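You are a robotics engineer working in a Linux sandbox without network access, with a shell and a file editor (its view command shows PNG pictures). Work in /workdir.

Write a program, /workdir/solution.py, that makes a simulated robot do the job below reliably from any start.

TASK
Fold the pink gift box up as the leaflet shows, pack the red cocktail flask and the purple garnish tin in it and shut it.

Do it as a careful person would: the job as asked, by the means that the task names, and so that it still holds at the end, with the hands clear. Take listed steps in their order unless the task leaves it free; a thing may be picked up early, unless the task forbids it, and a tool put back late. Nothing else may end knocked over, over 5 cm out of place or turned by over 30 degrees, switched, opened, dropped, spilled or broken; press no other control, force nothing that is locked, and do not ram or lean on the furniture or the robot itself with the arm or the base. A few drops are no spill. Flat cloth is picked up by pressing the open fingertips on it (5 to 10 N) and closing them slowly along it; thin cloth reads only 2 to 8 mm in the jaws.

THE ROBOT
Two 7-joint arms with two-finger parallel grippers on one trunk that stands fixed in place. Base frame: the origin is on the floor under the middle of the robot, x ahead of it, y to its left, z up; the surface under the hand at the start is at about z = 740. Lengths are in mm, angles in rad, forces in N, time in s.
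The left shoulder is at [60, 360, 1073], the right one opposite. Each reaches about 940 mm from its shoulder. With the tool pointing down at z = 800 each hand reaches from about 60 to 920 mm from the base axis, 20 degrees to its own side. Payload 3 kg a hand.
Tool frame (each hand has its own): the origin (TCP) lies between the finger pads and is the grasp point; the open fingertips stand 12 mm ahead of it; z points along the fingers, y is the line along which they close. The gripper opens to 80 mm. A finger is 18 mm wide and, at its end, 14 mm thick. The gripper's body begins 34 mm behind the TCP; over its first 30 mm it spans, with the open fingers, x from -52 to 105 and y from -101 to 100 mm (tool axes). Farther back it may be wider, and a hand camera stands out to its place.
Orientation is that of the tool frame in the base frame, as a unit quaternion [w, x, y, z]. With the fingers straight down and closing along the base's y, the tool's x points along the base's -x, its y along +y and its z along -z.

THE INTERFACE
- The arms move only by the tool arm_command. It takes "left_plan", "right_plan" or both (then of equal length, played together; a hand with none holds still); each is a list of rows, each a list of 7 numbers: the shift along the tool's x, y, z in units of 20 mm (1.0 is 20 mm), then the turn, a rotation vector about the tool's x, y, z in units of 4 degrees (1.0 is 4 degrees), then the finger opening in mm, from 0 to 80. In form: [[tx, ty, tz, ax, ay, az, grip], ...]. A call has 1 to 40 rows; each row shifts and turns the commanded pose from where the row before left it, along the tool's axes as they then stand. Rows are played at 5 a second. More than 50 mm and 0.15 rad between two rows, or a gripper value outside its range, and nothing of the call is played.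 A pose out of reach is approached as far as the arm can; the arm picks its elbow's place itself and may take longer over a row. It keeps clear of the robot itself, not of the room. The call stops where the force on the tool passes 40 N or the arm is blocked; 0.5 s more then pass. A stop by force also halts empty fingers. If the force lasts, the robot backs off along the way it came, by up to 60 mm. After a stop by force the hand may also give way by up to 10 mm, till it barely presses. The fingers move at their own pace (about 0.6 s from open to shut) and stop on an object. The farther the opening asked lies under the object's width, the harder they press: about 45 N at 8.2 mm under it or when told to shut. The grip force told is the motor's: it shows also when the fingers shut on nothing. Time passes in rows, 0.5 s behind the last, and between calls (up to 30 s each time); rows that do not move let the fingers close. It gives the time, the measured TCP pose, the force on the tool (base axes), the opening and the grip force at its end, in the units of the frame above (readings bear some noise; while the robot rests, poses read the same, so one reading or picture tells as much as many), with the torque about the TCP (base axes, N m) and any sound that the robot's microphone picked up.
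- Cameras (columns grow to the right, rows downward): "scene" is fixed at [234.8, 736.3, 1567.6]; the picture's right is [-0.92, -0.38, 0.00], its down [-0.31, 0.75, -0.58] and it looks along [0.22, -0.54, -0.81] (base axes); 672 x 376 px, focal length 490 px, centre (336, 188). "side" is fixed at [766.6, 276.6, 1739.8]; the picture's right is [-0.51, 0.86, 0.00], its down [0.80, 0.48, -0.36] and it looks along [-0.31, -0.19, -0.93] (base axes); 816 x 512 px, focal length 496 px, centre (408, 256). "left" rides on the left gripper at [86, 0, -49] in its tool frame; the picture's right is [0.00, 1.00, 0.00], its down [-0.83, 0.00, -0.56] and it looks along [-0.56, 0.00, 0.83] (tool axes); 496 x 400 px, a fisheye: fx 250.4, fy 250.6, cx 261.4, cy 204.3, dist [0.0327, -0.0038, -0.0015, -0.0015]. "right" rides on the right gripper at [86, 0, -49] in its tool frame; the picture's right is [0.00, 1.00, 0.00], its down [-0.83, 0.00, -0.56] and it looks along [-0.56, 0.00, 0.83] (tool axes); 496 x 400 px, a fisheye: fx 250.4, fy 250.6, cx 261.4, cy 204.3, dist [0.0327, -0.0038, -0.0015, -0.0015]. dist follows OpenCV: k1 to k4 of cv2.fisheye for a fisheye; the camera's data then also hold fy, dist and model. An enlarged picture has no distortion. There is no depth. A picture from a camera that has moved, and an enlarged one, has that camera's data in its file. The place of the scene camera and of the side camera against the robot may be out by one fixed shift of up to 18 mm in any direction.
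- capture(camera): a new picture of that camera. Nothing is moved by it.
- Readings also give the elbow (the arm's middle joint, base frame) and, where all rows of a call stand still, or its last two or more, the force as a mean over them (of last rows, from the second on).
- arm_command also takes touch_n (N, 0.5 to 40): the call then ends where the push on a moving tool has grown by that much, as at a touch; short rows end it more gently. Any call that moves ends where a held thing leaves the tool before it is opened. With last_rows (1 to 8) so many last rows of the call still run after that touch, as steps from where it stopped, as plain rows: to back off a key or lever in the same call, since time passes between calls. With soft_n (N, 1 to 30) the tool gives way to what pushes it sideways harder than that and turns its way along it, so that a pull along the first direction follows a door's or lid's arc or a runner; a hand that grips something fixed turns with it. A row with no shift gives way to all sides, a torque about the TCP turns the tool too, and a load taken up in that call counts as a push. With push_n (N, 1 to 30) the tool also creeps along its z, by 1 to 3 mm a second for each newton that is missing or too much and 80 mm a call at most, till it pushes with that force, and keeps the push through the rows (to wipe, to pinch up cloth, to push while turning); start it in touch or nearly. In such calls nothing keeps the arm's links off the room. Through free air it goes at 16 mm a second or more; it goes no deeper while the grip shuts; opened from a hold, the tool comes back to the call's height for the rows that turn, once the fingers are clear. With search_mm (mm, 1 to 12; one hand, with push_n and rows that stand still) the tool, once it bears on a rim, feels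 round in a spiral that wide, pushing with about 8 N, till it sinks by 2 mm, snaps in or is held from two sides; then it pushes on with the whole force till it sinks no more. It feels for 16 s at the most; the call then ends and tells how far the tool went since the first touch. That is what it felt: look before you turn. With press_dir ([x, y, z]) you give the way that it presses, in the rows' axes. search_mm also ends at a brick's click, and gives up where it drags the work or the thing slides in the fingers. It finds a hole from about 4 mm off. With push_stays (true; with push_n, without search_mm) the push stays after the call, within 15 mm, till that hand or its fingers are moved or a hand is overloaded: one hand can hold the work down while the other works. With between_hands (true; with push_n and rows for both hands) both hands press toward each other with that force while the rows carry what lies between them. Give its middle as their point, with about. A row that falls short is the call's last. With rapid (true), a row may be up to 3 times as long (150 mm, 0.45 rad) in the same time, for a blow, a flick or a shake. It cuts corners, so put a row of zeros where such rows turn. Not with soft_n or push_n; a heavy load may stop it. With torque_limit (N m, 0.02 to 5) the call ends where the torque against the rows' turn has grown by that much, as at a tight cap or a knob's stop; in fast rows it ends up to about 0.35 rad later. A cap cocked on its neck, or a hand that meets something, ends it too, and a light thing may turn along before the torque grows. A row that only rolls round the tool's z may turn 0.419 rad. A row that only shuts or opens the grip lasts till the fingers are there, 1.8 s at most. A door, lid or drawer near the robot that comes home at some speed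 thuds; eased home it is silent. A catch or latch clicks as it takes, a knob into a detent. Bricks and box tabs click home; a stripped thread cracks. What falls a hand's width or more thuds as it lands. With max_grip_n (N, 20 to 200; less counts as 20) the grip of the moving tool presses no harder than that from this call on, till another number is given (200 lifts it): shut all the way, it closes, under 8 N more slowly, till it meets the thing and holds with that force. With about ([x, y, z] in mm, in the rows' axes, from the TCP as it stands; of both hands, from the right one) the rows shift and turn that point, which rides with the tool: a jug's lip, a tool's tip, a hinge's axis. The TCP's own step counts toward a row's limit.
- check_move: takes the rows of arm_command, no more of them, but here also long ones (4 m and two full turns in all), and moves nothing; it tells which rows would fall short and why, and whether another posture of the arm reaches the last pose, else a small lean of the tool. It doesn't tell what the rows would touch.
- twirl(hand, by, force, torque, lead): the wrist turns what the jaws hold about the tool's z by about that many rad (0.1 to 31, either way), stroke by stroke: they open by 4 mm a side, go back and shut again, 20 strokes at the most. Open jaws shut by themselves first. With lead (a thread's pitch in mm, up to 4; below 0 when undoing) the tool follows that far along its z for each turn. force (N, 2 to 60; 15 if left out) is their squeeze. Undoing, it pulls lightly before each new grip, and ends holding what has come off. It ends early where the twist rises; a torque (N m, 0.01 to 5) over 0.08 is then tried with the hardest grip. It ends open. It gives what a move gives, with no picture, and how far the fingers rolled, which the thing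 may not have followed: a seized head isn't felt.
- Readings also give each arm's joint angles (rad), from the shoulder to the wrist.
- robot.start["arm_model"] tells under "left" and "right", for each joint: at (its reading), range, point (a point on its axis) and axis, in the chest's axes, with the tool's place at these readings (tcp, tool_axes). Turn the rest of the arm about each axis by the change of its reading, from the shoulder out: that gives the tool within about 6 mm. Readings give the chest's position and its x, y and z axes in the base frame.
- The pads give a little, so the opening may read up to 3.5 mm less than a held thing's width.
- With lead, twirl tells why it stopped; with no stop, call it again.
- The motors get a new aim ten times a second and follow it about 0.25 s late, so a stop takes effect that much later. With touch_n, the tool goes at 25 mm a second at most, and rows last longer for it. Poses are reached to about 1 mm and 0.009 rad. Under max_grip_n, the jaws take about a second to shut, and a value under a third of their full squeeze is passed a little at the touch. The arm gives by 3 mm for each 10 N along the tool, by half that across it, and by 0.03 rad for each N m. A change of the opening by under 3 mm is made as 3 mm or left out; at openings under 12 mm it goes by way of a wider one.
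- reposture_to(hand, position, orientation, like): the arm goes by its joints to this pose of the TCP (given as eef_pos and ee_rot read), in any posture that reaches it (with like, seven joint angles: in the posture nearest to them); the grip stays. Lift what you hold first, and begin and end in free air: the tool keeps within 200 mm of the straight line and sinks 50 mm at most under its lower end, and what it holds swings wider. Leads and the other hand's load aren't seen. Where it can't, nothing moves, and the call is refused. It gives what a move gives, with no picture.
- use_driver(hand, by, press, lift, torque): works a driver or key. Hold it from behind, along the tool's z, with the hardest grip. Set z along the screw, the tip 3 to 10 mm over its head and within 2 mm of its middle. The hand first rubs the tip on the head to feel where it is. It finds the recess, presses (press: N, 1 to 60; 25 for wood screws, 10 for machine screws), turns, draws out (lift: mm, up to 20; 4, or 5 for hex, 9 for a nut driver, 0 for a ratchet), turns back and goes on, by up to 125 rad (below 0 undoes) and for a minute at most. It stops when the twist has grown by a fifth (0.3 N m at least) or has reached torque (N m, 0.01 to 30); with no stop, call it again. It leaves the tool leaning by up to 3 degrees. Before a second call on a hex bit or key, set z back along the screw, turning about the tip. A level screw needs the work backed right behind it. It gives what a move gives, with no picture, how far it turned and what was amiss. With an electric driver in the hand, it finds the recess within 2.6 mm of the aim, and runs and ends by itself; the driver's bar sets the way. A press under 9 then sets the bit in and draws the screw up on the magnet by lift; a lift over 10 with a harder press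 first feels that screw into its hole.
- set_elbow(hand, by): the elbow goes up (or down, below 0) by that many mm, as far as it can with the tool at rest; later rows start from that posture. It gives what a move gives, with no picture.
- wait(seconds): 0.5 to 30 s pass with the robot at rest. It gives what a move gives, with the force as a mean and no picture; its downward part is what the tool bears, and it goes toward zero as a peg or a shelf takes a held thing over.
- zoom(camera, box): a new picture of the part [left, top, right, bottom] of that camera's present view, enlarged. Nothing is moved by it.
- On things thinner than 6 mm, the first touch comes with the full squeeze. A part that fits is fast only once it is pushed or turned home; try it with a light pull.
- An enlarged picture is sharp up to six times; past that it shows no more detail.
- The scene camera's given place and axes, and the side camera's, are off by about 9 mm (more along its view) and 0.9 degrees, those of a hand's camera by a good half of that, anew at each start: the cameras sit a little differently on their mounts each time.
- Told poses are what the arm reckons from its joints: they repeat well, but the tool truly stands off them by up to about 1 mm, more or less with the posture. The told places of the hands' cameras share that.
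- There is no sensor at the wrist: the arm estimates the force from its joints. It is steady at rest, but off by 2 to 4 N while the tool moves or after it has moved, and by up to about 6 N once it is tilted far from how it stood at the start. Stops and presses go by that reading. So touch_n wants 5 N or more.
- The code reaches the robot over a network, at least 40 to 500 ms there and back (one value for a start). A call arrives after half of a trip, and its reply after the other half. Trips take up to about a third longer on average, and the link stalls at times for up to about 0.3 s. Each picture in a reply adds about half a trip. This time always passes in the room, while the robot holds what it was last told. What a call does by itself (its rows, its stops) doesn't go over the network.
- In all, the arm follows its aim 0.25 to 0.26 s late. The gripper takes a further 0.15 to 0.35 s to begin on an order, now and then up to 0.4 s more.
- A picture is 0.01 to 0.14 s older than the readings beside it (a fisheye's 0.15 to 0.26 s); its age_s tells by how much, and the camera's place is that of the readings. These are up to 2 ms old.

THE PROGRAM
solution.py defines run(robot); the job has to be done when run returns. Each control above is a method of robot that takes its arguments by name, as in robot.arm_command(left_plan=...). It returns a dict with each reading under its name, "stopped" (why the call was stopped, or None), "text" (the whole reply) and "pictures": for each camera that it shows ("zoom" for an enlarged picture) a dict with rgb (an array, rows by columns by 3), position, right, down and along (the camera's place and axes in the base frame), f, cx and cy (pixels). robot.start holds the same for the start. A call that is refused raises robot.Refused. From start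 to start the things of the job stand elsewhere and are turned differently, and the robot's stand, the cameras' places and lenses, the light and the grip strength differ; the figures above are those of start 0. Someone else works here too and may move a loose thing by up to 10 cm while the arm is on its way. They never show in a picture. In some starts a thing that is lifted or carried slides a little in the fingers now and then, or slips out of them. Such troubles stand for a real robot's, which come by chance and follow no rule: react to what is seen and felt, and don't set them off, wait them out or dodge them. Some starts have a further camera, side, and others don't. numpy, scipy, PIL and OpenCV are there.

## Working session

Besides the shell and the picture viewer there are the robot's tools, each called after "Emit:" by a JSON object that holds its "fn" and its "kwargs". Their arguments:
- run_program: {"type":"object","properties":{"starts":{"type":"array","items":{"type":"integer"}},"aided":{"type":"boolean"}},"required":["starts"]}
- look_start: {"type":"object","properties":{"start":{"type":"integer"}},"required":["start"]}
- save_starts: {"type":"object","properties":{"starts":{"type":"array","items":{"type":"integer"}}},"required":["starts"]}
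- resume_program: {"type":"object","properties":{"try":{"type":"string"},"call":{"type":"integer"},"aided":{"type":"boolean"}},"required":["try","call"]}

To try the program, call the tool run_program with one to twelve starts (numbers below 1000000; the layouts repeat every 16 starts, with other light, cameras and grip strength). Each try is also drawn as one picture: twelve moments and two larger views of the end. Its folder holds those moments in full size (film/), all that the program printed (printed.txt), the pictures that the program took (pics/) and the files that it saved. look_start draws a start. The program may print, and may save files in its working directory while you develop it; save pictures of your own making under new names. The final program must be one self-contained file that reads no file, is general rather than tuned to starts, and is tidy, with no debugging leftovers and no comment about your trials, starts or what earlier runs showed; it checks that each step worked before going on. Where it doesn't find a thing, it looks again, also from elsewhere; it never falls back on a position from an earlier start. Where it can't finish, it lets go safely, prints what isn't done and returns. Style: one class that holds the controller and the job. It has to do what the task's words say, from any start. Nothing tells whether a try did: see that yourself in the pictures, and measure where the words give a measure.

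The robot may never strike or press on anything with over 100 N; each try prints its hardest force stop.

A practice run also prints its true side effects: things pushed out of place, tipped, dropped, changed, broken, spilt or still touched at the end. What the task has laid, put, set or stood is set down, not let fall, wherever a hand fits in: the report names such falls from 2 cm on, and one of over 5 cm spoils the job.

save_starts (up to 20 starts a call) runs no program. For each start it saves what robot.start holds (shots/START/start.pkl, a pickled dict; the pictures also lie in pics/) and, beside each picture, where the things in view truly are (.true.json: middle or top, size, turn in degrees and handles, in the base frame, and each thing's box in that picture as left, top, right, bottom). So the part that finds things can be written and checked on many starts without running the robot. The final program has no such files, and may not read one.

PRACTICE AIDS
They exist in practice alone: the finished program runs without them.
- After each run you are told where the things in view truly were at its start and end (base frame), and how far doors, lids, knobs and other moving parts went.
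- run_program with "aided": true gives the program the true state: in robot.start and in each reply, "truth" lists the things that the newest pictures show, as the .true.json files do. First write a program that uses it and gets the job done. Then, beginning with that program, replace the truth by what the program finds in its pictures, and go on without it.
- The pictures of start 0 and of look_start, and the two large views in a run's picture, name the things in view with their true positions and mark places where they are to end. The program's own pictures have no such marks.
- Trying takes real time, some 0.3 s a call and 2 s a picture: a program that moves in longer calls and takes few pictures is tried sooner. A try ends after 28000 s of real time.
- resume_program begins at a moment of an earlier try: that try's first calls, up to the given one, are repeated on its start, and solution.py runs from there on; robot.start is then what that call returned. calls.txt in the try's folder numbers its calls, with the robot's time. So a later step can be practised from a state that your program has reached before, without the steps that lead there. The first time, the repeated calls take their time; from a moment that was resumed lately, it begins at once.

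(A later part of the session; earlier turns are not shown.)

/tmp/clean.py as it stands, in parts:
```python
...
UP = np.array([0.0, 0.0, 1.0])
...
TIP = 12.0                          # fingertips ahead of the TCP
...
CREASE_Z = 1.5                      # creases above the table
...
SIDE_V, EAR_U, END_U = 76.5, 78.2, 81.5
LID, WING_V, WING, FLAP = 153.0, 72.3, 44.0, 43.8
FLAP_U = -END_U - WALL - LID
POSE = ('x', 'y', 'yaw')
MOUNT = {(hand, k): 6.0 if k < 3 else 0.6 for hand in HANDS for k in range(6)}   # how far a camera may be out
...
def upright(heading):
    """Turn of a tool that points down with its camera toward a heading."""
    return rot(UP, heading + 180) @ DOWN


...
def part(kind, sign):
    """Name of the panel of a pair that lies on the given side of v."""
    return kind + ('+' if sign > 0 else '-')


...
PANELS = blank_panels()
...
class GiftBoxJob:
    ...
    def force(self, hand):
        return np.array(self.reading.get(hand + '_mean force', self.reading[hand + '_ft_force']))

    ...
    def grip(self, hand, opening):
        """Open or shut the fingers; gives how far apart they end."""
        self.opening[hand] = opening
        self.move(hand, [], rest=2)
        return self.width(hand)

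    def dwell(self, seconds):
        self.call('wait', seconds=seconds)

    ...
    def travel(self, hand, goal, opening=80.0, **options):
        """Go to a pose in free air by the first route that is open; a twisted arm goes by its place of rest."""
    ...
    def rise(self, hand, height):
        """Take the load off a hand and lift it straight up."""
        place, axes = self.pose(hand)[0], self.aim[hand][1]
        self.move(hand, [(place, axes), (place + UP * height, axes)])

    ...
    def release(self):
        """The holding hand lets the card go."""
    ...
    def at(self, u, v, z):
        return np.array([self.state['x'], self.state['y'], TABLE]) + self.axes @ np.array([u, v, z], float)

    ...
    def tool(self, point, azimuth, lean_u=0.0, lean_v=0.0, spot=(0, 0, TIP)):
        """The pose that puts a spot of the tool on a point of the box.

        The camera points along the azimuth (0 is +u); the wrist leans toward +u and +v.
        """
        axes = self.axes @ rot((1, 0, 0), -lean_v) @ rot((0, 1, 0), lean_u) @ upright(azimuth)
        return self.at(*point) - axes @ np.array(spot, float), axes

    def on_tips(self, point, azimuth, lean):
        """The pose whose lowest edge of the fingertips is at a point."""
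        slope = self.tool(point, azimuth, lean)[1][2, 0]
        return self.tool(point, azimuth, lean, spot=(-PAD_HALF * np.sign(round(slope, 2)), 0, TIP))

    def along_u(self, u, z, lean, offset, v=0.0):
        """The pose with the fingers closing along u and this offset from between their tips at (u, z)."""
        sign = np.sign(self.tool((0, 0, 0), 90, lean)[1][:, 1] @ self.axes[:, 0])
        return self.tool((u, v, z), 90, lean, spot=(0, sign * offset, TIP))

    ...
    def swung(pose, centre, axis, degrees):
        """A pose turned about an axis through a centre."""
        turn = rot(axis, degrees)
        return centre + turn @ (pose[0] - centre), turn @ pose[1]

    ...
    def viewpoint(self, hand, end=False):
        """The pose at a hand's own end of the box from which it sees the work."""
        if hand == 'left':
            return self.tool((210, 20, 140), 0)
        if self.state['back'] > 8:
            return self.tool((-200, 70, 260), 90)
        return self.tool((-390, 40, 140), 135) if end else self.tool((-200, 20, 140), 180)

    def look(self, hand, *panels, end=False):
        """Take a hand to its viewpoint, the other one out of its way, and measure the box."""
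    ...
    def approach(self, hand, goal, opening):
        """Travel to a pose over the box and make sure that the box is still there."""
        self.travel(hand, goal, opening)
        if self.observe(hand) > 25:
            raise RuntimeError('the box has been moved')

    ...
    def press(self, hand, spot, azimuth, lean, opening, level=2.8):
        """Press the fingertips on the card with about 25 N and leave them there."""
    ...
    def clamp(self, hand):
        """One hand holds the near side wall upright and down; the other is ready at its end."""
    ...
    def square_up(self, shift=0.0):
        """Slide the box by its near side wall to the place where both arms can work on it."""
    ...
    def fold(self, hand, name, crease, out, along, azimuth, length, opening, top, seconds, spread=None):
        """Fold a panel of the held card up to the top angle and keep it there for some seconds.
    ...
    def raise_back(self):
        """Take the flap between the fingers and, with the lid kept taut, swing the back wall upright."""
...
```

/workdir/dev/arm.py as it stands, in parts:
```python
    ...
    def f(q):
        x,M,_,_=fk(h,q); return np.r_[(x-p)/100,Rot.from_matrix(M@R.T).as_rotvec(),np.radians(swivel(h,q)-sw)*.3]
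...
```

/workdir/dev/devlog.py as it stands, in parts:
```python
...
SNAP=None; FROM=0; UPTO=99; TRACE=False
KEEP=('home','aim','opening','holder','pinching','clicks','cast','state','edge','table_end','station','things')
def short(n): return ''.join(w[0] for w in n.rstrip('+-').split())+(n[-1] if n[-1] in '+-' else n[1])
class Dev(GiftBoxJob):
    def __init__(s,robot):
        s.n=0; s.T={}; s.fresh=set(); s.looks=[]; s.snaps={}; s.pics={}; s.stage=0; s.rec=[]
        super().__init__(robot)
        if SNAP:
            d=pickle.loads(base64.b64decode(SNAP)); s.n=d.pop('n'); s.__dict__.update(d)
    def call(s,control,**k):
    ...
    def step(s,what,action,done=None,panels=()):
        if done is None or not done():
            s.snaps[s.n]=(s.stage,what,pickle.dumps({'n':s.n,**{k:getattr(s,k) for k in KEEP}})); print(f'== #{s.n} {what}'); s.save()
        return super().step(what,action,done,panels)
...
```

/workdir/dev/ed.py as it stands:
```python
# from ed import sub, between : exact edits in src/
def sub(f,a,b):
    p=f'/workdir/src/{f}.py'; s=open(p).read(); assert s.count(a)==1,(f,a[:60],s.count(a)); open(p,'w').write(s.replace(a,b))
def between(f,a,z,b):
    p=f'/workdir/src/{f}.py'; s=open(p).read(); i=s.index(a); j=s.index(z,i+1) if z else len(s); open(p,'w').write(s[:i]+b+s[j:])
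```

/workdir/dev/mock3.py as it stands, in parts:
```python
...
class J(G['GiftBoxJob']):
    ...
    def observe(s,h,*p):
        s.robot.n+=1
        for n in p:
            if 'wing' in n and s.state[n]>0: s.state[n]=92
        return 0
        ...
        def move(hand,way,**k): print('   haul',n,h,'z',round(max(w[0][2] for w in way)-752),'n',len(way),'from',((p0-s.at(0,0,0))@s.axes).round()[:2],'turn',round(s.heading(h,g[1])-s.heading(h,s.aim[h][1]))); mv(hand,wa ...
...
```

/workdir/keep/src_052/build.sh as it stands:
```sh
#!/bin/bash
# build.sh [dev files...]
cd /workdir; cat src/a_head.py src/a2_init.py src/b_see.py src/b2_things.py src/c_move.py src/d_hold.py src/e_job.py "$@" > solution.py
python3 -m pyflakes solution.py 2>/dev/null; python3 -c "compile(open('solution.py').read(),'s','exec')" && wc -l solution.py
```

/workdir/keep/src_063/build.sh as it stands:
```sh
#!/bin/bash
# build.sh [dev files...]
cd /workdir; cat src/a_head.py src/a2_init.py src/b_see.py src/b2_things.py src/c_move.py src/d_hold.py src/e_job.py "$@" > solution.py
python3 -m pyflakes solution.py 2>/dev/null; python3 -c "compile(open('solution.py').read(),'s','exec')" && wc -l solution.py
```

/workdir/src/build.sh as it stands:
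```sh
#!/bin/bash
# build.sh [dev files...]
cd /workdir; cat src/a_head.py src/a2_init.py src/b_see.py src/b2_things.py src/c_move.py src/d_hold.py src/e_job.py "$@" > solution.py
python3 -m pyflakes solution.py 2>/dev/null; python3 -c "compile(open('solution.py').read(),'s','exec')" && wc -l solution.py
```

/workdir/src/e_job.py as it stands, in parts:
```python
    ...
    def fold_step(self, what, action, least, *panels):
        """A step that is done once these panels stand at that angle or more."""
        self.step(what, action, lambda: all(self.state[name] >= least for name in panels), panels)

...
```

```bash
cd /workdir && cat dev/mock3.py; wc -l dev/mock.py dev/mock2.py dev/arm.py; cat dev/mock2.py; sed -n '/lock the front/,$p' runs/062_start64/log.txt | cut -c1-200
```

```text
# kinematic stand-in with joints and arm-arm clearance:  mock3.py [-v] starts...
import sys,pickle,json,traceback,numpy as np
sys.path.insert(0,'/workdir/dev')
from arm import *
G={}; exec(open('/workdir/solution.py').read(),G); G['print']=print
V='-v' in sys.argv
np.set_printoptions(precision=2,suppress=True,linewidth=200)
H=('left','right')
EDGE={0:(360,-280),1:(410,-280),2:(410,-325),3:(460,-225),4:(510,-425),5:(460,-430),6:(410,-280),7:(510,-230),8:(410,-280),9:(460,-370),10:(460,-330),11:(410,-425),12:(360,-425),13:(360,-330),14:(460,-425),15:(510,-430)}
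def truth(s):
    import glob; T={}
    for f in glob.glob(f'/workdir/shots/{s}/pics/*.true.json'):
        t=json.load(open(f)); T.update({x['name']:x for x in (t['things'] if isinstance(t,dict) else t)})
    return T
class R:
    class Refused(Exception): pass
    def __init__(m,s):
        m.start=pickle.load(open(f'/workdir/shots/{s}/start.pkl','rb')); m.s=dict(m.start); m.s['text']=''; m.s['stopped']=None; m.n=0
        m.q={h:track(h,m.s[h+'_joint angles'],*m.pose(h))[0] for h in H}; m.log=[]; m.sync()
    def pose(m,h):
        q=m.s[h+'_ee_rot']; return np.array(m.s[h+'_eef_pos']),Rot.from_quat([*q[1:],q[0]]).as_matrix()
    def sync(m):
        for h in H: m.s[h+'_joint angles']=list(m.q[h]); m.s[h+'_elbow']=list(fk(h,m.q[h])[2][3])
    def follow(m,plans):
        q=dict(m.q); X={h:m.pose(h) for h in H}; worst=(999,'',''); short=0; lim=(9,'')
        for i in range(max(len(p) for p in plans.values())):
            for h,p in plans.items():
                r=p[i]
                if not any(r[:6]): continue
                x,M=X[h]; n=int(max(np.linalg.norm(r[:3])*20/30,np.linalg.norm(r[3:6])*4/6))+1; d=M@np.array(r[:3])*20/n; Q=Rot.from_rotvec(np.radians(np.array(r[3:6])*4)/n).as_matrix()
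                for _ in range(n): x=x+d; M=M@Q; q[h],e=track(h,q[h],x,M)
                X[h]=x,M; short=max(short,e); g=np.minimum(q[h]-RG[:,0],RG[:,1]-q[h]); lim=min(lim,(round(g.min(),2),f'{h[0]}{g.argmin()+1}'))
            if np.linalg.norm(X['left'][0]-X['right'][0])<420 and any(any(p[i][:6]) for p in plans.values()): worst=min(worst,clear(q['left'],q['right'],*[m.s[h+'_gripper_width'] for h in H]))
        return q,X,worst,short,lim
    def note(m,worst,short,lim):
        st=[f.name for f in traceback.extract_stack() if f.filename=='<string>']; k=max([i for i,n in enumerate(st) if n=='step'] or [0])
        m.log.append(('/'.join(n for n in st[k+1:] if n not in('<lambda>','play','call','move')),worst,short,lim,[round(swivel(h,m.q[h])) for h in H]))
    def arm_command(m,left_plan=None,right_plan=None,**k):
        m.s=dict(m.s); m.n+=1; plans={h:p for h,p in zip(H,(left_plan,right_plan)) if p}
        for p in plans.values():
            assert 1<=len(p)<=40,len(p); json.dumps(p)
            for r in p: assert np.linalg.norm(r[:3])*20<=50 and np.radians(np.linalg.norm(r[3:6])*4)<=.15 and 0<=r[6]<=80,r
        m.q,X,*res=m.follow(plans); m.note(*res)
        for h,p in plans.items():
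            r=p[-1]; q=Rot.from_matrix(X[h][1]).as_quat(); m.s[h+'_eef_pos']=list(X[h][0]); m.s[h+'_ee_rot']=[q[3],*q[:3]]; m.s[h+'_gripper_width']={0:2.6,40:51}.get(r[6],r[6])
            m.s[h+'_ft_force']=[0,0,25*(abs(np.linalg.norm(p[0][:3])*20-1.1)<.12)]
        m.s['clock']+=len(left_plan or right_plan)*.2+.8; m.s['text']='heard: click'; m.sync()
        return m.s
    def reposture_to(m,hand,position,orientation,like):
        json.dumps([position,orientation,like]); m.s=dict(m.s); m.s[hand+'_eef_pos']=position; m.s[hand+'_ee_rot']=orientation; m.n+=1
        q,e=track(hand,like,*m.pose(hand)); assert e<3,e; q0=m.q[hand]; worst=(999,'',''); dev=0
        for t in np.linspace(0,1,6):
            m.q={**m.q,hand:q0+(q-q0)*t}; worst=min(worst,clear(m.q['left'],m.q['right'])); dev=max(dev,np.linalg.norm(fk(hand,m.q[hand])[0]-position))
        m.note(worst,0,(9,'')); m.dev.append(round(dev)); m.sync(); m.s['clock']+=1.5; return m.s
    dev=[]
    def check_move(m,**k):
        assert all(1<=len(p)<=40 for p in k.values()) and len({len(p) for p in k.values()})==1; json.dumps(k); m.n+=1
        _,_,worst,short,lim=m.follow({h[:-5]:p for h,p in k.items()})
        if short>3 or worst[0]<-8:
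            if V: print('   check',traceback.extract_stack()[-5].name,worst,round(short),lim)
            return {'short':1,'text':''}
        return {'text':''}
    def wait(m,seconds): m.s['clock']+=seconds; return m.s
    def capture(m,camera): m.n+=1; return {**m.s,'pictures':m.start['pictures']}
class J(G['GiftBoxJob']):
    def survey(s):
        T=truth(s.no); b=T['pink gift box']; s.state.update(x=b['centre'][0],y=b['centre'][1],yaw=(b['yaw']-90)%360); s.edge,s.table_end=EDGE[s.no%16]
        f=T['red cocktail flask']; t=T.get('purple garnish tin',{'centre':[865,46]})
        s.things={'flask':(np.array(f['centre'][:2])-9.5*G['unit'](f['yaw']+90),f['yaw']+90),'tin':(np.array(t['centre'][:2],float),0)}
        next(s.overviews()); list(s.calibration_views())
    def choose_station(s):
        super().choose_station(); s.lee={n:s.leeway(n,*s.things[n]) for n in s.things}
    def make_view(s,h,p): return None
    def plan_view(s,*a): return np.ones((180,310))
    def observe(s,h,*p):
        s.robot.n+=1
        for n in p:
            if 'wing' in n and s.state[n]>0: s.state[n]=92
        return 0
    def find(s,n,h=0): return 0
    def find_box(s,*p): s.park()
    def put(s,h,pose,o):
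        super().put(h,pose,o); n=s.cur; s.things[n]=(pose[0][:2],np.degrees(np.arctan2(pose[1][1,0],pose[1][0,0]))+s.rel if o>70 else 0)
        if o>70: print("   put",h,n,pose[0].round(),round(s.things[n][1]),s.state["front"]>0,s.state["back"]>0)
    def haul(s,h,n,g,c=()):
        mv=s.move; p0=s.aim[h][0]
        def move(hand,way,**k): print('   haul',n,h,'z',round(max(w[0][2] for w in way)-752),'n',len(way),'from',((p0-s.at(0,0,0))@s.axes).round()[:2],'turn',round(s.heading(h,g[1])-s.heading(h,s.aim[h][1]))); mv(hand,way,**k)
        s.move=move; super().haul(h,n,g,c); del s.move
    def pick(s,h,n,*a): s.cur=n; p=super().pick(h,n,*a); s.rel=s.things[n][1]-np.degrees(np.arctan2(p[1][1,0],p[1][0,0])); return p
if __name__=='__main__':
  for st in [a for a in sys.argv[1:] if a!='-v']:
    r=R(st); j=J(r); j.no=int(st); j.run(); print("START",st,{n:round(j.lee[n]) for n in j.lee},'calls',r.n,'time',round(r.s['clock']),j.station,'reposture',r.dev if V else (len(r.dev),max(r.dev or [0]))); R.dev=[]
    last=None; out=[]
    for name,w,short,lim,sw in r.log:
        top=name.split('/')[0]
        if not out or out[-1][0]!=top: out.append([top,(999,),0,(9,''),None,''])
        o=out[-1]
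        if w<o[1]: o[1]=w; o[4]=sw; o[5]=name[len(top):]
        o[2]=max(o[2],short); o[3]=min(o[3],lim)
    for top,w,short,lim,sw,sub in out:
        if V or w[0]<18 or short>2 or lim[0]<.03: print(f'  {top+sub:44} {w[0]:4.0f} {"-".join(w[1:]):14} sw{sw} short {short:.0f} lim {lim[0]} {lim[1]}')
  28 dev/mock.py
  39 dev/mock2.py
  64 dev/arm.py
 131 total
# kinematic stand-in: catches slips in solution.py
import sys,pickle,json,os,numpy as np
from scipy.spatial.transform import Rotation as Rot
G={}; exec(open('/workdir/solution.py').read(),G); G['print']=print
class R:
    class Refused(Exception): pass
    def __init__(m,s):
        m.start=pickle.load(open(f'/workdir/shots/{s}/start.pkl','rb')); m.s=dict(m.start); m.s['text']=''; m.s['stopped']=None; m.n=0
    def arm_command(m,left_plan=None,right_plan=None,**k):
        m.s=dict(m.s); m.n+=1
        for h,p in (('left',left_plan),('right',right_plan)):
            if p is None: continue
            assert 1<=len(p)<=40,len(p); json.dumps(p)
            x=np.array(m.s[h+'_eef_pos']); q=m.s[h+'_ee_rot']; M=Rot.from_quat([*q[1:],q[0]]).as_matrix()
            for r in p:
                assert np.linalg.norm(r[:3])*20<=50 and np.radians(np.linalg.norm(r[3:6])*4)<=.15 and 0<=r[6]<=80,r
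                x=x+M@np.array(r[:3])*20; M=M@Rot.from_rotvec(np.radians(np.array(r[3:6])*4)).as_matrix()
            q=Rot.from_matrix(M).as_quat(); m.s[h+'_eef_pos']=list(x); m.s[h+'_ee_rot']=[q[3],*q[:3]]; m.s[h+'_gripper_width']={0:2.6,40:51}.get(r[6],r[6])
            m.s[h+'_ft_force']=[0,0,25*(k.get('step') is None and abs(np.linalg.norm(p[0][:3])*20-1.1)<.12)]
        m.s['clock']+=len(left_plan or right_plan)*.2+.8; m.s['text']='heard: click'
        return m.s
    def check_move(m,**k):
        assert all(1<=len(p)<=40 for p in k.values()) and len({len(p) for p in k.values()})==1; json.dumps(k); m.n+=1; return {'text':''}
    def wait(m,seconds): m.s['clock']+=seconds; return m.s
    def capture(m,camera): m.n+=1; return {**m.s,'pictures':m.start['pictures']}
class J(G['GiftBoxJob']):
    def survey(s):
        W=[s.capture(h) for h in G['HANDS']]; s.state=s.search_table(W,s.state); s.edge,s.table_end=s.find_table(W)
        s.things={n:s.find_thing(W,n) or (np.array([865,46.]),0) for n in G['THINGS']}
    def observe(s,h,*p): s.robot.n+=1; return 0
    def find(s,n): return 0
    def find_box(s,*p): pass
    def release(s):
        super().release()
    def put(s,pose,o):
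        super().put(pose,o); n=s.cur; s.things[n]=(pose[0][:2],s.things[n][1] if o>70 else 0)
    def pick(s,n,*a): s.cur=n; return super().pick(n,*a)
for st in sys.argv[1:] or ['3']:
    r=R(st); j=J(r); j.run(); print(st,'mock calls',r.n,'time',round(r.s['clock']),j.station,{k:v[0].round() for k,v in j.things.items()})
== #253 lock the front wall
  NOTE #261 insist/squeeze: stopped in row 2 (left hand): the held thing left the tool; the commanded pose is now the measured one
  NOTE #263 insist/squeeze: stopped in row 3 (left hand): the held thing left the tool; the commanded pose is now the measured one
  NOTE #272 insist/squeeze: stopped in row 8 (left hand): the held thing left the tool; the commanded pose is now the measured one
  NOTE #276 insist/squeeze: heard: click, click
[435] #284 roll_front l n76 0.97 (440,152,91) e[-0.8 -1.3 -0.1] fr91/90
== #284 make room
[446] #291 flask (array([ 665.9, -130.6]), 55) ([666.0, -131.0, 749.0], 55.0, 0)
[446] #292 tin (array([ 577., -223.]), 360) ([576.0, -221.0, 748.0], 252.0, 0)
== #292 crease a wing
[448] #295 crease_wing r n136 0.94 (441,151,91) e[-0.3 -2.3 -0.2] 
[454] #299 press l n95 1.00 (440,152,91) e[-1.2 -0.6  0. ] 
[461] #304 crease_wing r n119 0.94 (440,151,91) e[-1.1 -2.3 -0.1] 
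[501] #318 crease_wing r n149 0.94 (436,150,94) e[-0.6 -1.7 -0.1] w+91/90 w-1/0
== #318 crease a wing
[513] #326 pinch_side l n68 0.81 (437,149,94) e[ 0.7 -2.  -0.2] 
[524] #336 square_up l n75 1.00 (451,149,90) e[-1.5 -2.3 -0.3] s+90/89
[528] #340 crease_wing r n131 0.93 (451,149,90) e[-0.9 -2.2 -0.1] 
[535] #344 press l n76 1.00 (451,150,90) e[-1.5 -0.7 -0. ] 
[541] #349 crease_wing r n96 0.99 (452,149,90) e[-0.6 -1.7 -0.1] 
[586] #365 crease_wing r n109 0.85 (454,147,88) e[-1.2 -1.8 -0. ] w+92/90 w-91/91
== #365 crease the flap
[586] #366 crease_flap r n100 0.84 (454,147,88) e[-1.4 -1.8 -0. ] 
[590] #370 press l n76 1.00 (454,148,88) e[-1.2 -0.9  0. ] 
[596] #375 crease_flap r n78 0.95 (454,148,88) e[-1.7 -2.2 -0.1] 
[620] #388 crease_flap r n118 0.90 (454,148,88) e[-1.8 -3.   0.1] fl48/47
== #388 raise the back wall
[630] #394 clamp r n167 1.00 (455,150,88) e[-1.3 -1.1 -0.1] s+90
[634] #398 pinch_side l n81 0.91 (454,150,88) e[-1.9 -1.1 -0.1] 
[639] #403 clamp r n164 1.00 (454,150,88) e[-0.9 -0.7 -0.1] 
[686] #421 raise_back r n150 0.90 (454,148,87) e[-1.7 -2.2 -0. ] ba42/34 fl51/46
== #421 pack the flask
[694] #429 pack l n76 0.99 (455,148,87) e[-1.3 -2.1 -0.3] li0/11
[698] #433 flask (array([ 666.2, -128.6]), 55) ([666.0, -131.0, 749.0], 55.0, 0)
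[700] #436 flask (array([ 667.5, -126.8]), 55) ([666.0, -131.0, 749.0], 55.0, 0)
[710] #442 deliver l n74 0.99 (455,148,87) e[-1.4 -2.1 -0.2] ba42/31 li0/11
[719] #449 flask (array([457.5, 167. ]), 360) ([454.0, 168.0, 752.0], -3.0, 0)
== #449 pack the tin
[719] #451 pack l n75 1.00 (455,148,87) e[-1.6 -2.  -0.2] ba42/31 li0/11
[724] #455 tin (array([ 577.5, -220.5]), 45) ([576.0, -221.0, 748.0], 252.0, 0)
[726] #458 tin (array([ 580., -220.]), 270) ([576.0, -221.0, 748.0], 252.0, 0)
[738] #464 deliver l n75 0.99 (455,148,87) e[-1.4 -2.  -0.2] ba42/31 li0/11
[748] #471 tin (array([454., 105.]), 270) ([455.0, 110.0, 751.0], 159.0, 0)
== #471 shut the lid
[752] #475 clamp r n239 0.92 (456,148,87) e[-0.9 -1.7 -0.5] li0/11 s+90/89
[757] #479 pinch_side l n105 0.95 (456,148,88) e[-0.4 -1.4  0.5] li0/11
[762] #484 clamp r n191 0.92 (456,148,88) e[-1.3 -1.6 -0.3] ba40/31
[762] #485 bring_lid_over r n188 0.94 (455,148,88) e[-1.5 -2.3 -0.1] ba37/31 li5 fl49/46
[785] #495 tuck_flap l n82 0.98 (456,156,88) e[-1.2 -1.2  0.1] li67/67 be+80/90
[822] #511 shut_lid r n174 0.98 (458,158,88) e[ 0.  -0.9 -0.2] ba88/88 li92/92
The box is folded, packed and shut.
END 834.5 T(458,159,88) fr90 ri88 in91 ba88 li92 fl88 fe+90 be+90 fe-90 be-89
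```

```bash
cd /workdir && for d in runs/050_* runs/051_* runs/062_*; do echo -n "$(basename $d) "; grep " raise_back r" $d/log.txt | sed 's/.*\] //' | tr '\n' ' '; grep "bring_lid_over r" $d/log.txt | sed 's/.*\] //' | tr '\n' ' '; echo; done; cat dev/trace.py; cat dev/arm.py
```

```text
050_start33 ba42/38 fl50/47 ba39/37 li4 fl48/47 
050_start38 ba43/40 fl51/47 ba40/39 li2 fl51/47 
050_start40 ba43/40 fl54/48 ba24/31 li12 fl43/48 
050_start45 ba43/38 fl54/47 ba39/37 li3 fl48/47 
051_start26 ba42/32 fl50/46 ba35/30 li5 fl49/46 
051_start34 ba43/40 fl54/48 ba41/39 li2 fl49/48 
051_start36 ba42/38 fl51/48 be+81/87 ba40/38 li3 fl51/48 
051_start37 ba42/37 fl51/48 ba39/36 li4 fl49/48 
051_start42 ba42/35 fl52/47 ba38/33 li5 fl49/47 
051_start43 ba42/36 fl52/48 ba36/34 li6 fl49/48 
051_start46 ba42/37 fl54/48 be+79/86 ba39/36 li4 fl50/48 
051_start47 ba42/33 fl51/45 ba37/32 li5 fl47/45 
062_start64 ba42/34 fl51/46 ba37/31 li5 fl49/46 
062_start65 ba41/38 fl48/46 ba38/36 li2 fl47/46 
062_start66 ba41/41 fl57/49 ba39/40 li0 fl49/49 
062_start67 ba44/40 fl57/48 ba34/39 li12 fl45/48 
062_start68 ba42/37 fl54/48 ba39/36 li4 fl51/48 
062_start69 ba41/34 fl50/46 be+79/85 ba37/34 li5 fl48/46 
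062_start70 ba42/38 fl51/49 ba40/38 li3 fl51/49 
062_start71 ba41/40 fl49/48 ba40/39 li0 fl48/48 
# trace.py run first last : per-call poses (box frame), forces, truth
import sys,pickle,numpy as np,glob
sys.path.insert(0,'/workdir/dev')
from scipy.spatial.transform import Rotation as Rot
np.set_printoptions(precision=1,suppress=True,linewidth=220)
d=glob.glob(f'/workdir/runs/{sys.argv[1]}*')[0]; rec=pickle.load(open(d+'/dev.pkl','rb'))[2]; a,b=int(sys.argv[2]),int(sys.argv[3]); last=''
for x in rec:
    if a<=x['n']<=b:
        st=x['state']; r=x['r']; yaw=st['yaw']+(180 if np.sin(np.radians(st['yaw']))<0 else 0); B=Rot.from_euler('z',yaw,degrees=True).as_matrix().T; c=np.array([st['x'],st['y'],740])
        o=f"#{x['n']} {r['clock']:.0f} {'/'.join(x['who'].split('/')[-2:])}"
        for h in (('left','right') if '-b' in sys.argv else x['hands']):
            q=r[h+'_ee_rot']; M=Rot.from_quat([*q[1:],q[0]]).as_matrix(); p=np.array(r[h+'_eef_pos']); F=np.array(r.get(h+'_mean force',r[h+'_ft_force']))
            o+=f" {h[0]}{B@(p+12*M[:,2]-c)} F{(B@F).round().astype(int)} g{r[h+'_gripper_width']:.1f}"
            e=B@(p-x['aim'][h][0])
            if np.linalg.norm(e)>2: o+=f' d{e}'
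        if '-c' in sys.argv:
            from arm import clear
            k=clear(r['left_joint angles'],r['right_joint angles'],r['left_gripper_width'],r['right_gripper_width']); o+=f' c{k[0]:.0f} {k[1]}-{k[2]}'
        t=x['ttext']; tt=[w for w in t.split() if w not in last.split()]; last=t
        print(o,' '.join(tt),r['stopped'] or '')
# offline arm model (capsules)
import numpy as np, pickle
from scipy.spatial.transform import Rotation as Rot
from scipy.optimize import least_squares
AM=pickle.load(open('/workdir/shots/0/start.pkl','rb'))['arm_model']
CH=np.array([0,0,1073.])
def fk(h,q):
    m=AM[h]; R=np.eye(3); t=np.zeros(3); P=[];A=[]
    for a,p,q0,qi in zip(m['axis'],m['point'],m['at'],q):
        a=np.array(a);p=np.array(p); P.append(R@p+t+CH); A.append(R@a)
        Q=Rot.from_rotvec(a/np.linalg.norm(a)*(qi-q0)).as_matrix(); t=t+R@(p-Q@p); R=R@Q
    return R@np.array(m['tcp'])+t+CH, R@np.array(m['tool_axes']).T, np.array(P),np.array(A)
def swivel(h,q):
    _,_,P,A=fk(h,q); S,E,W=P[0],P[3],P[4]; d=(W-S)/np.linalg.norm(W-S)
    up=np.array([0,0,1.])-d*d[2]; up/=np.linalg.norm(up); left=np.cross(up,d)
    return np.degrees(np.arctan2((E-S)@left,(E-S)@up))*(1 if h=='left' else -1)
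def ik(h,pose,sw,q0=None):
    p,R=pose; rg=np.array(AM[h]['range'])
    def f(q):
        x,M,_,_=fk(h,q); return np.r_[(x-p)/100,Rot.from_matrix(M@R.T).as_rotvec(),np.radians(swivel(h,q)-sw)*.3]
    best=None
    for q in ([q0] if q0 is not None else [])+[np.array([0,.5,0,1.8,0,.8,j]) for j in (-.8,-2.6,1)]:
        r=least_squares(f,np.clip(q,rg[:,0]+1e-3,rg[:,1]-1e-3),bounds=rg.T,xtol=1e-5,ftol=1e-6,max_nfev=60)
        if best is None or r.cost<best.cost: best=r
        if best.cost<1e-6: break
    return best.x,np.linalg.norm(best.fun[:6])*100
def spheres(h,q,opening=30):
    x,M,P,A=fk(h,q); W=P[4]; z5=(W-P[3]); z5=A[4]*np.sign(A[4]@z5); y5=-A[5]; tz=M[:,2]; T=x-tz*207
    S=[]
    def cap(n,a,b,r):
        for s in np.linspace(0,1,int(np.linalg.norm(b-a)/10)+2): S.append((n,*(a+(b-a)*s),r))
    cap('upper',P[1]-A[1]*50,P[1]+A[1]*50,70); cap('upper',P[1],P[1]+A[2]*np.sign(A[2]@(P[3]-P[1]))*230,62); cap('base',P[1],P[1]-np.array([0,0,330.]),72)
    cap('elbow',P[3]-A[3]*50,P[3]+A[3]*50,62); cap('fore',W-z5*380,W-z5*215,57)
    cap('strap',W-z5*215+y5*25,W-z5*130+y5*78,38); cap('strap',W-z5*130+y5*78,W+y5*85,38); cap('motor',W+y5*40,W+y5*82,48)
    cap('l6',W,T,50); cap('l6',T,T-tz*38,46); cap('l7',T,T+tz*75,45)
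    cap('l7b',T+tz*82,T+tz*82+(M[:,0]-M[:,1])*0,30)
    for zz,r in ((-78,28),(-56,22)): cap('hand',x+tz*zz-M[:,1]*(101-r),x+tz*zz+M[:,1]*(101-r),r+3)
    cap('cam',x-tz*70+M[:,0]*30,x-tz*55+M[:,0]*88,19)
    for s in (1,-1): cap('finger',x+M[:,1]*s*(opening/2+7)+tz*3,x+M[:,1]*s*(opening/2+13)-tz*30,10)
    return [s[0] for s in S],np.array([s[1:] for s in S])
def clear(ql,qr,ol=30,orr=30):
    na,a=spheres('left',ql,ol); nb,b=spheres('right',qr,orr)
    D=np.linalg.norm(a[:,None,:3]-b[None,:,:3],axis=2)-a[:,3,None]-b[None,:,3]; i,j=np.unravel_index(D.argmin(),D.shape)
    return D[i,j],na[i],nb[j]
import cv2
_M={h:(np.array(AM[h]['axis'])/np.linalg.norm(AM[h]['axis'],axis=1,keepdims=True),np.array(AM[h]['point']),np.array(AM[h]['at'])) for h in AM}
def fk(h,q):
    ax,pt,at=_M[h]; R=np.eye(3); t=np.zeros(3); P=np.zeros((7,3));A=np.zeros((7,3))
    for i in range(7):
        P[i]=R@pt[i]+t; A[i]=R@ax[i]; Q=cv2.Rodrigues(ax[i]*(q[i]-at[i]))[0]; t=P[i]-R@Q@pt[i]; R=R@Q
    return R@AM[h]['tcp']+t+CH, R@np.array(AM[h]['tool_axes']).T, P+CH,A
RG=np.array(AM['left']['range'])
def track(h,q,p,R,W=np.ones(7),it=12):
    q=np.array(q,float)
    for _ in range(it):
        x,M,P,A=fk(h,q); e=np.r_[(p-x)/1000,cv2.Rodrigues(R@M.T)[0][:,0]*.3]
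        if np.linalg.norm(e)<2e-4: break
        J=np.vstack([np.cross(A,x-P).T/1000,A.T*.3])*W
        for k in range(3):
            dq=W*(J.T@np.linalg.solve(J@J.T+1e-4*np.eye(6),e)); bad=((q+dq>RG[:,1])&(q>=RG[:,1]-1e-6))|((q+dq<RG[:,0])&(q<=RG[:,0]+1e-6))
            if not (bad&(np.abs(J).sum(0)>0)).any(): break
            J[:,bad]=0
        q=np.clip(q+dq*min(1,.15/(np.abs(dq).max()+1e-9)),RG[:,0],RG[:,1])
    return q,np.linalg.norm(e)*1000
```

```bash
cd /workdir && python3 dev/trace.py 062_start64 403 422 | cut -c1-230; python3 dev/mock3.py -v 0 4 2>&1 | grep -v "check" | tail -44
```

```text
#404 640 travel/straighten r[-202.5   19.3  140.6] F[2 0 0] g79.9 T(455,151,88) fr90 ri89 in90 fl47 s+90 w+90 fe+90 be+79 s-89 w-91 fe-90 
#406 644 raise_back/travel r[-309.7  -43.1   61.3] F[-1  1  2] g60.0  
#407 645 fold_back/raise_back r[-295.5  -44.4   23.8] F[-2  0  2] g60.0  
#408 647 raise_back/grip r[-294.2  -43.7   24. ] F[-2  0  2] g2.6 T(456,150,87) fl68 
#409 656 fold_back/raise_back r[-59.9 -44.9 235.2] F[-3  3  1] g2.6 T(457,149,88) in91 ba72 li26 fl-12 s+89 be+88 
#410 656 fold_back/raise_back r[-60.  -44.8 235.1] F[-3  3  0] g2.6  
#411 671 raise_back/dwell T(457,150,88) ba75 li23 
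#412 674 fold_back/raise_back r[-207.7  -44.5  168.2] F[ 3  3 -1] g2.6 T(457,149,87) li18 fl84 be+84 s-89 
#413 677 raise_back/dwell T(457,150,87) 
#414 679 fold_back/raise_back r[-225.6  -44.   169.6] F[ 2  1 -3] g2.6 T(456,150,87) li11 fl50 be+85 
#415 680 raise_back/let_go r[-224.9  -44.9  170.1] F[ 1  2 -2] g2.6 T(457,150,88) 
#416 682 let_go/grip r[-225.4  -45.3  169.9] F[-1  1  0] g50.4 T(456,150,87) fl46 be+84 
#417 683 raise_back/let_go r[-216.4  -44.9  224. ] F[-1  2 -1] g50.4 ba34 
#418 684 travel/straighten r[-216.2  -44.6  224.2] F[-1  2  0] g50.4  
#420 686 look/travel r[-200.3   69.8  260.4] F[0 2 2] g79.9 w+90 be-84 
#422 687 release/let_go l[41.7 75.  32.4] F[-1  1  1] g2.6 T(457,150,88) ba33 
   haul tin right z 45 n 10 from [-395.   78.] turn 0
   put right tin [ 580. -220.  755.] 0 False False
   haul flask right z 165 n 18 from [-289. -210.] turn -55
   haul tin right z 165 n 18 from [-370. -129.] turn -90
The box is folded, packed and shut.
START 0 {'flask': 65, 'tin': -94} calls 451 time 784 [451.  150.3] reposture [1, 0, 3, 1, 1, 1, 4, 0, 1, 0, 4, 2, 0, 4, 0, 0, 0, 1, 3, 1, 3, 0, 8, 0, 2, 0, 0, 0, 0, 1, 3, 7, 4, 2]
  overviews/park/travel/straighten              225 hand-hand      sw[-7, 0] short 0 lim 0.4 l4
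  calibration_views                              83 hand-hand      sw[0, 3] short 0 lim 0.0 r7
  make_room/park/travel                         133 motor-l6       sw[-6, -4] short 0 lim 0.14 r7
  raise_near_side/fold                           13 hand-hand      sw[11, -3] short 0 lim 0.46 l4
  raise_far_side/square_up/pinch_side/approach/travel   14 upper-l6       sw[-6, -7] short 0 lim 0.22 l4
  set_sides/fold                                 18 hand-hand      sw[5, 17] short 0 lim 0.22 l4
  fold_ear                                       11 motor-l7       sw[-5, 17] short 0 lim 0.06 l4
  raise_front                                     7 hand-hand      sw[2, 15] short 0 lim 0.14 l4
  roll_front/lock_tabs/squeeze/insist            19 hand-hand      sw[3, 15] short 0 lim 0.22 l4
  make_room/park/travel/straighten              244 motor-l6       sw[1, 2] short 0 lim 0.23 l4
  crease_wing/fold                               14 hand-hand      sw[33, 5] short 0 lim 0.2 r4
  crease_flap/fold                               32 cam-hand       sw[15, 3] short 0 lim 0.22 r4
  raise_back                                     16 motor-hand     sw[3, -5] short 0 lim 0.16 l4
  pack/pick/travel                               14 motor-hand     sw[-6, -5] short 0 lim 0.02 r7
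  shut_lid/lower_lid/bring_lid_over              27 motor-hand     sw[2, -14] short 0 lim 0.0 r7
  stand_clear/let_go                            198 motor-hand     sw[0, 11] short 0 lim 0.34 l4
   haul flask right z 165 n 26 from [-510.   17.] turn -85
   haul tin right z 165 n 18 from [-451. -190.] turn -90
The box is folded, packed and shut.
START 4 {'flask': 115, 'tin': 154} calls 420 time 757 [601.   160.99] reposture [2, 2, 1, 1, 0, 1, 1, 1, 1, 0, 1, 1, 3, 1, 2, 0, 0, 1, 2, 1, 0, 1, 1, 1, 2, 2, 5, 3, 1]
  overviews/park/travel/straighten              303 hand-hand      sw[6, 0] short 0 lim 0.4 l4
  calibration_views                              82 hand-hand      sw[3, 14] short 0 lim 0.35 l7
  raise_near_side/fold                           13 hand-hand      sw[4, 11] short 0 lim 0.49 l4
  raise_far_side/fold                            18 motor-l6       sw[4, 15] short 0 lim 0.49 l4
  set_sides/fold                                 18 hand-hand      sw[3, 18] short 0 lim 0.45 r2
  fold_ear                                       16 hand-hand      sw[0, 16] short 0 lim 0.44 l4
  raise_front                                     7 hand-hand      sw[1, 13] short 0 lim 0.55 r6
  roll_front/lock_tabs/squeeze/insist            19 hand-hand      sw[2, 13] short 0 lim 0.71 l4
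  make_room                                     999                swNone short 0 lim 0.49 l4
  crease_wing/fold                               13 hand-hand      sw[26, 3] short 0 lim 0.49 l7
  crease_flap/fold                               32 cam-hand       sw[19, 8] short 0 lim 0.69 l7
  raise_back                                     60 motor-cam      sw[19, -14] short 0 lim 0.57 l4
  pack/pick/travel                               36 motor-hand     sw[4, -10] short 0 lim 0.23 r7
  shut_lid/tuck_flap                             46 hand-hand      sw[8, -9] short 0 lim 0.09 r7
  stand_clear/let_go                            199 motor-hand     sw[4, -1] short 0 lim 0.49 l4
```

```bash
cd /workdir && grep -n "def press\|def raise_front\|def crease_wing\|def release\|def viewpoint\|def fold_back\|def panel_frames\|def raise_back" src/*.py && python3 - <<'E'
import sys; sys.path.insert(0,'dev')
from ed import sub, between
sub('a2_init',"""        self.clicks = self.tries = 0
""","""        self.way_up = []            # how a hand that presses the lid down lets it up again
        self.clicks = self.tries = 0
""")
sub('a2_init',"dict.fromkeys([*POSE, *PANELS, *MOUNT], 0.0)","dict.fromkeys([*POSE, *PANELS, *MOUNT, 'tipped'], 0.0)")
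sub('b_see','''        """Turns and shifts that take each panel from the flat blank to its place."""
''','''        """Turns and shifts that take each panel from the flat blank to its place.

        A tipped box lies on its lid and not on its base.
        """
''')
sub('b_see','''        return np.array([f[0] for f in frames.values()]), np.array([f[1] for f in frames.values()])
''','''        turns, shifts = (np.array(column) for column in zip(*frames.values()))
        if state['tipped']:
            tip = turns[0] @ frames['lid'][0].T
            return tip @ turns, shifts[0] + (shifts - frames['lid'][1]) @ tip.T
        return turns, shifts
''')
sub('c_move','''        elif hand:
            self.rise(hand, 90)
''','''        elif hand and self.state['tipped']:
            self.state['tipped'] = False
            self.rise(hand, 5)
            self.move(hand, self.way_up, step=12)
        elif hand:
            self.rise(hand, 90)
''')
sub('c_move','''        if self.state['back'] > 8:
            return self.tool((-200, 70, 260), 90)
        return self.tool((-390, 40, 140), 135) if end else self.tool((-200, 20, 140), 180)
''','''        if end:
            return self.tool((-390, 40, 140), 135)
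        return self.tool((-200, 70, 260), 90) if self.state['back'] > 8 else self.tool((-200, 20, 140), 180)
''')
between('d_hold','''        """Press the fingertips on the card''','''        unloaded = self.force(hand)[2]''','''        """Press the fingertips on the card with about 25 N and leave them there.

        A raised lid is first taken down to the table, which tips the box onto it.
        """
        def above(height, slope=0.0):
            pose = self.on_tips((*spot, level + height), azimuth, lean - 0.55 * slope)
            return self.swung(pose, self.at(-END_U, 0, CREASE_Z), self.axes[:, 1], slope)
        raised = self.state['back'] + self.state['lid']
        self.approach(hand, above(70 - raised / 2, raised), opening)
        if raised:
            way = [above(5.2, slope) for slope in np.linspace(raised + 6, 0, 9)]
            self.holder, self.pinching, self.state['tipped'] = hand, False, True
            self.way_up = way[::-1] + [self.aim[hand]]
            self.move(hand, way, step=12)
        self.move(hand, [above(5.2)], rest=1)
''')
between('d_hold','''    def raise_front(self):''','''        arc = (25, 80, 42)''','''    def slip_under(self, hand, start, goal, pivot, degrees):
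        """The holding hand tips the box about a line across it while the other slips a finger under its end."""
        held = self.aim[self.holder]
        tipped = [self.swung((held[0] + UP * 4, held[1]), self.at(pivot, 0, 0), self.axes[:, 1], angle)
                  for angle in np.linspace(0, degrees, 5)]
        self.travel(hand, start)
        self.move(self.holder, tipped, rest=1)
        self.move(hand, [goal], step=15, rest=1)
        self.move(self.holder, tipped[::-1] + [held], rest=1)

    def raise_front(self):
        """Get a finger under the front strip and stand the front wall up."""
        self.clamp('right')
        self.slip_under('left', self.along_u(225, 20, 42, 40), self.along_u(160, 20, 42, 40), -79, -14)
''')
between('d_hold','''    def crease_wing(self, sv):''','''        def holding(angle, lean, taut''','''    def raise_back(self):
        """Take the flat near wing between the fingers and swing the back wall upright by it."""
        def holding(angle, back=0.0):
            flat = self.tool((-END_U - 165 - back, 100 + back / 2, CREASE_Z), 90, -90)
            flat = self.swung(flat, flat[0] + flat[1][:, 2] * TIP, UP, -25)     # clear of the flap
            return self.swung(flat, self.at(-END_U, 0, CREASE_Z), self.axes[:, 1], angle)
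        self.square_up()
        self.clamp('left')
        place, axes = holding(31)
        self.slip_under('right', (place + self.axes @ (-50, 20, 0), axes), (place, axes), 115, 11)
        if not 1.2 < self.grip('right', 0) < 5:
            raise RuntimeError('the fingers missed the wing')
        self.move('right', [holding(angle) for angle in np.linspace(31, 92, 12)], step=10, rest=1)
        self.dwell(2)
        self.move('right', [holding(angle) for angle in np.linspace(92, 40, 10)], step=20, rest=1)
        self.state['back'] = 38.0
        self.grip('right', 60)
        self.move('right', [holding(40, 45)], step=15)
        self.look('right', 'back')

    def hold_lid(self, v, opening):
        """The left hand holds the lid flat on the table; the right one is ready at its end."""
        self.release()
        self.square_up()
        self.travel('right', self.viewpoint('right', end=True))
        self.press('left', (-178, v), 180, 35, opening)
        self.observe('right', 'back')

    def crease_wing(self, sv):
        """Bend a wing of the lid so far that it stays upright."""
        self.hold_lid(-45 * sv, 0)
        detour = [self.tool((-370, -121, 140), 90)] if sv < 0 else []     # round the left arm
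        self.move('right', detour, rest=1)
        self.fold('right', part('wing', sv), (-226, sv * WING_V), (0, sv), (1, 0), 90, WING, 24, 158, 16, 26)
        self.move('right', detour, rest=1)
        self.look('right', part('wing', 1), part('wing', -1), end=True)

    def crease_flap(self):
        self.hold_lid(0, 60)
        self.fold('right', 'flap', (FLAP_U, 0), (-1, 0), (0, 1), 180, FLAP, 50, 90, 3)
        self.look('right', 'flap', end=True)
        self.release()
        self.travel('left', self.viewpoint('left'))
        self.look('right', 'back')

    def lift_lid(self):
        """Take the flap between the fingers and, with the lid kept taut, swing the back wall upright again."""
''')
between('e_job','''        self.step('make room', self.make_room)
        for sv in (1, -1, 1):''','''    def pack_things''','''        self.step('make room', self.make_room)
        self.fold_step('raise the back wall', self.raise_back, 20, 'back')
        for sv in (1, -1, 1):
            name = part('wing', sv)
            self.step('fold in a wing', lambda: self.crease_wing(sv), lambda: self.state[name] >= 85, ('back', name))
        self.step('fold in the flap', self.crease_flap, lambda: self.state['flap'] >= 35, ('back', 'flap'))
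        self.step('lift the lid', self.lift_lid, lambda: self.state['back'] > 36, ('back', 'lid', 'flap'))

''')
E
sed -i "s/KEEP=('home',/KEEP=('way_up','home',/; s/s.__dict__.update(d)/s.__dict__.update(d); s.state.setdefault('tipped',0.0)/" dev/devlog.py
sed -i "s/            if 'wing' in n and s.state\[n\]>0: s.state\[n\]=92/            if 'wing' in n and s.state[n]>0: s.state[n]=92\n            if n=='back' and s.state['flap']>0 and s.state[n]==38: s.state[n]=30/" dev/mock3.py
src/build.sh; python3 dev/mock3.py -v 0 4 2>&1 | grep -v "haul\|put" | grep -v "near_side\|far_side\|set_sides\|fold_ear\|_front\|calibration\|overviews"
```

```text
src/b_see.py:66:    def panel_frames(state):
src/c_move.py:161:    def release(self):
src/c_move.py:254:    def viewpoint(self, hand, end=False):
src/d_hold.py:3:    def press(self, hand, spot, azimuth, lean, opening, level=2.8):
src/d_hold.py:256:    def raise_front(self):
src/d_hold.py:354:    def crease_wing(self, sv):
src/d_hold.py:378:    def raise_back(self):
src/e_job.py:356:    def fold_back(self):
1706 solution.py
   check park (np.float64(227.60140760714967), 'motor', 'hand') 111 (np.float64(0.0), 'r5')
   check park (np.float64(227.60140760714967), 'motor', 'hand') 111 (np.float64(0.0), 'r5')
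   check park (np.float64(235.96776377110552), 'motor', 'finger') 111 (np.float64(0.0), 'r5')
   check park (np.float64(235.96776377110552), 'motor', 'finger') 111 (np.float64(0.0), 'r5')
   check look (np.float64(142.30656655345405), 'motor', 'hand') 100 (np.float64(0.0), 'r1')
   check look (np.float64(142.30656655345405), 'motor', 'hand') 100 (np.float64(0.0), 'r1')
   check look (np.float64(140.4794739934426), 'fore', 'motor') 112 (np.float64(0.0), 'r1')
   check look (np.float64(140.4794739934426), 'fore', 'motor') 112 (np.float64(0.0), 'r1')
raise the back wall: the right hand finds no way
The box is folded, packed and shut.
START 0 {'flask': 65, 'tin': -94} calls 497 time 862 [451.  150.3] reposture [1, 0, 3, 1, 1, 1, 4, 0, 1, 0, 4, 2, 0, 4, 0, 0, 0, 1, 3, 1, 6, 3, 2, 1, 1, 1, 9, 1, 2, 3, 1, 2, 1, 3, 7, 4, 2]
  make_room/park/travel                         133 motor-l6       sw[-6, -4] short 0 lim 0.14 r7
  make_room/park/travel/straighten              244 motor-l6       sw[1, 2] short 0 lim 0.23 l4
  raise_back                                     23 l6-hand        sw[1, -15] short 28 lim 0.0 r5
  stand_clear/release/let_go                    258 motor-hand     sw[0, 3] short 0 lim 0.09 r4
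  crease_wing/fold                               14 hand-hand      sw[24, 8] short 0 lim 0.22 r4
  crease_flap/fold                               32 cam-hand       sw[10, 2] short 0 lim 0.22 l4
  lift_lid                                       16 motor-hand     sw[1, -2] short 0 lim 0.12 l4
  pack/pick/travel                               14 motor-hand     sw[-6, -8] short 0 lim 0.08 r7
  shut_lid/lower_lid/bring_lid_over              27 motor-hand     sw[2, -14] short 0 lim 0.0 r7
  stand_clear/let_go                            198 motor-hand     sw[0, 11] short 0 lim 0.34 l4
The box is folded, packed and shut.
START 4 {'flask': 115, 'tin': 154} calls 452 time 825 [601.   160.99] reposture [2, 2, 1, 1, 0, 1, 1, 1, 1, 0, 1, 1, 3, 1, 2, 0, 0, 1, 2, 1, 4, 2, 1, 5, 3, 1, 0]
  make_room                                     999                swNone short 0 lim 0.49 l4
  raise_back                                     28 motor-hand     sw[9, -13] short 43 lim 0.0 r5
  crease_wing/fold                               13 hand-hand      sw[12, 3] short 0 lim 0.57 l4
  crease_flap/fold                               32 cam-hand       sw[11, 4] short 0 lim 0.7 r4
  lift_lid                                       49 motor-cam      sw[10, -4] short 0 lim 0.58 l4
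  pack/pick/travel                               35 motor-hand     sw[3, -10] short 0 lim 0.22 r7
  shut_lid/tuck_flap                             46 hand-hand      sw[7, -8] short 0 lim 0.08 r7
  stand_clear/let_go                            199 motor-hand     sw[3, -1] short 0 lim 0.5 l4
```

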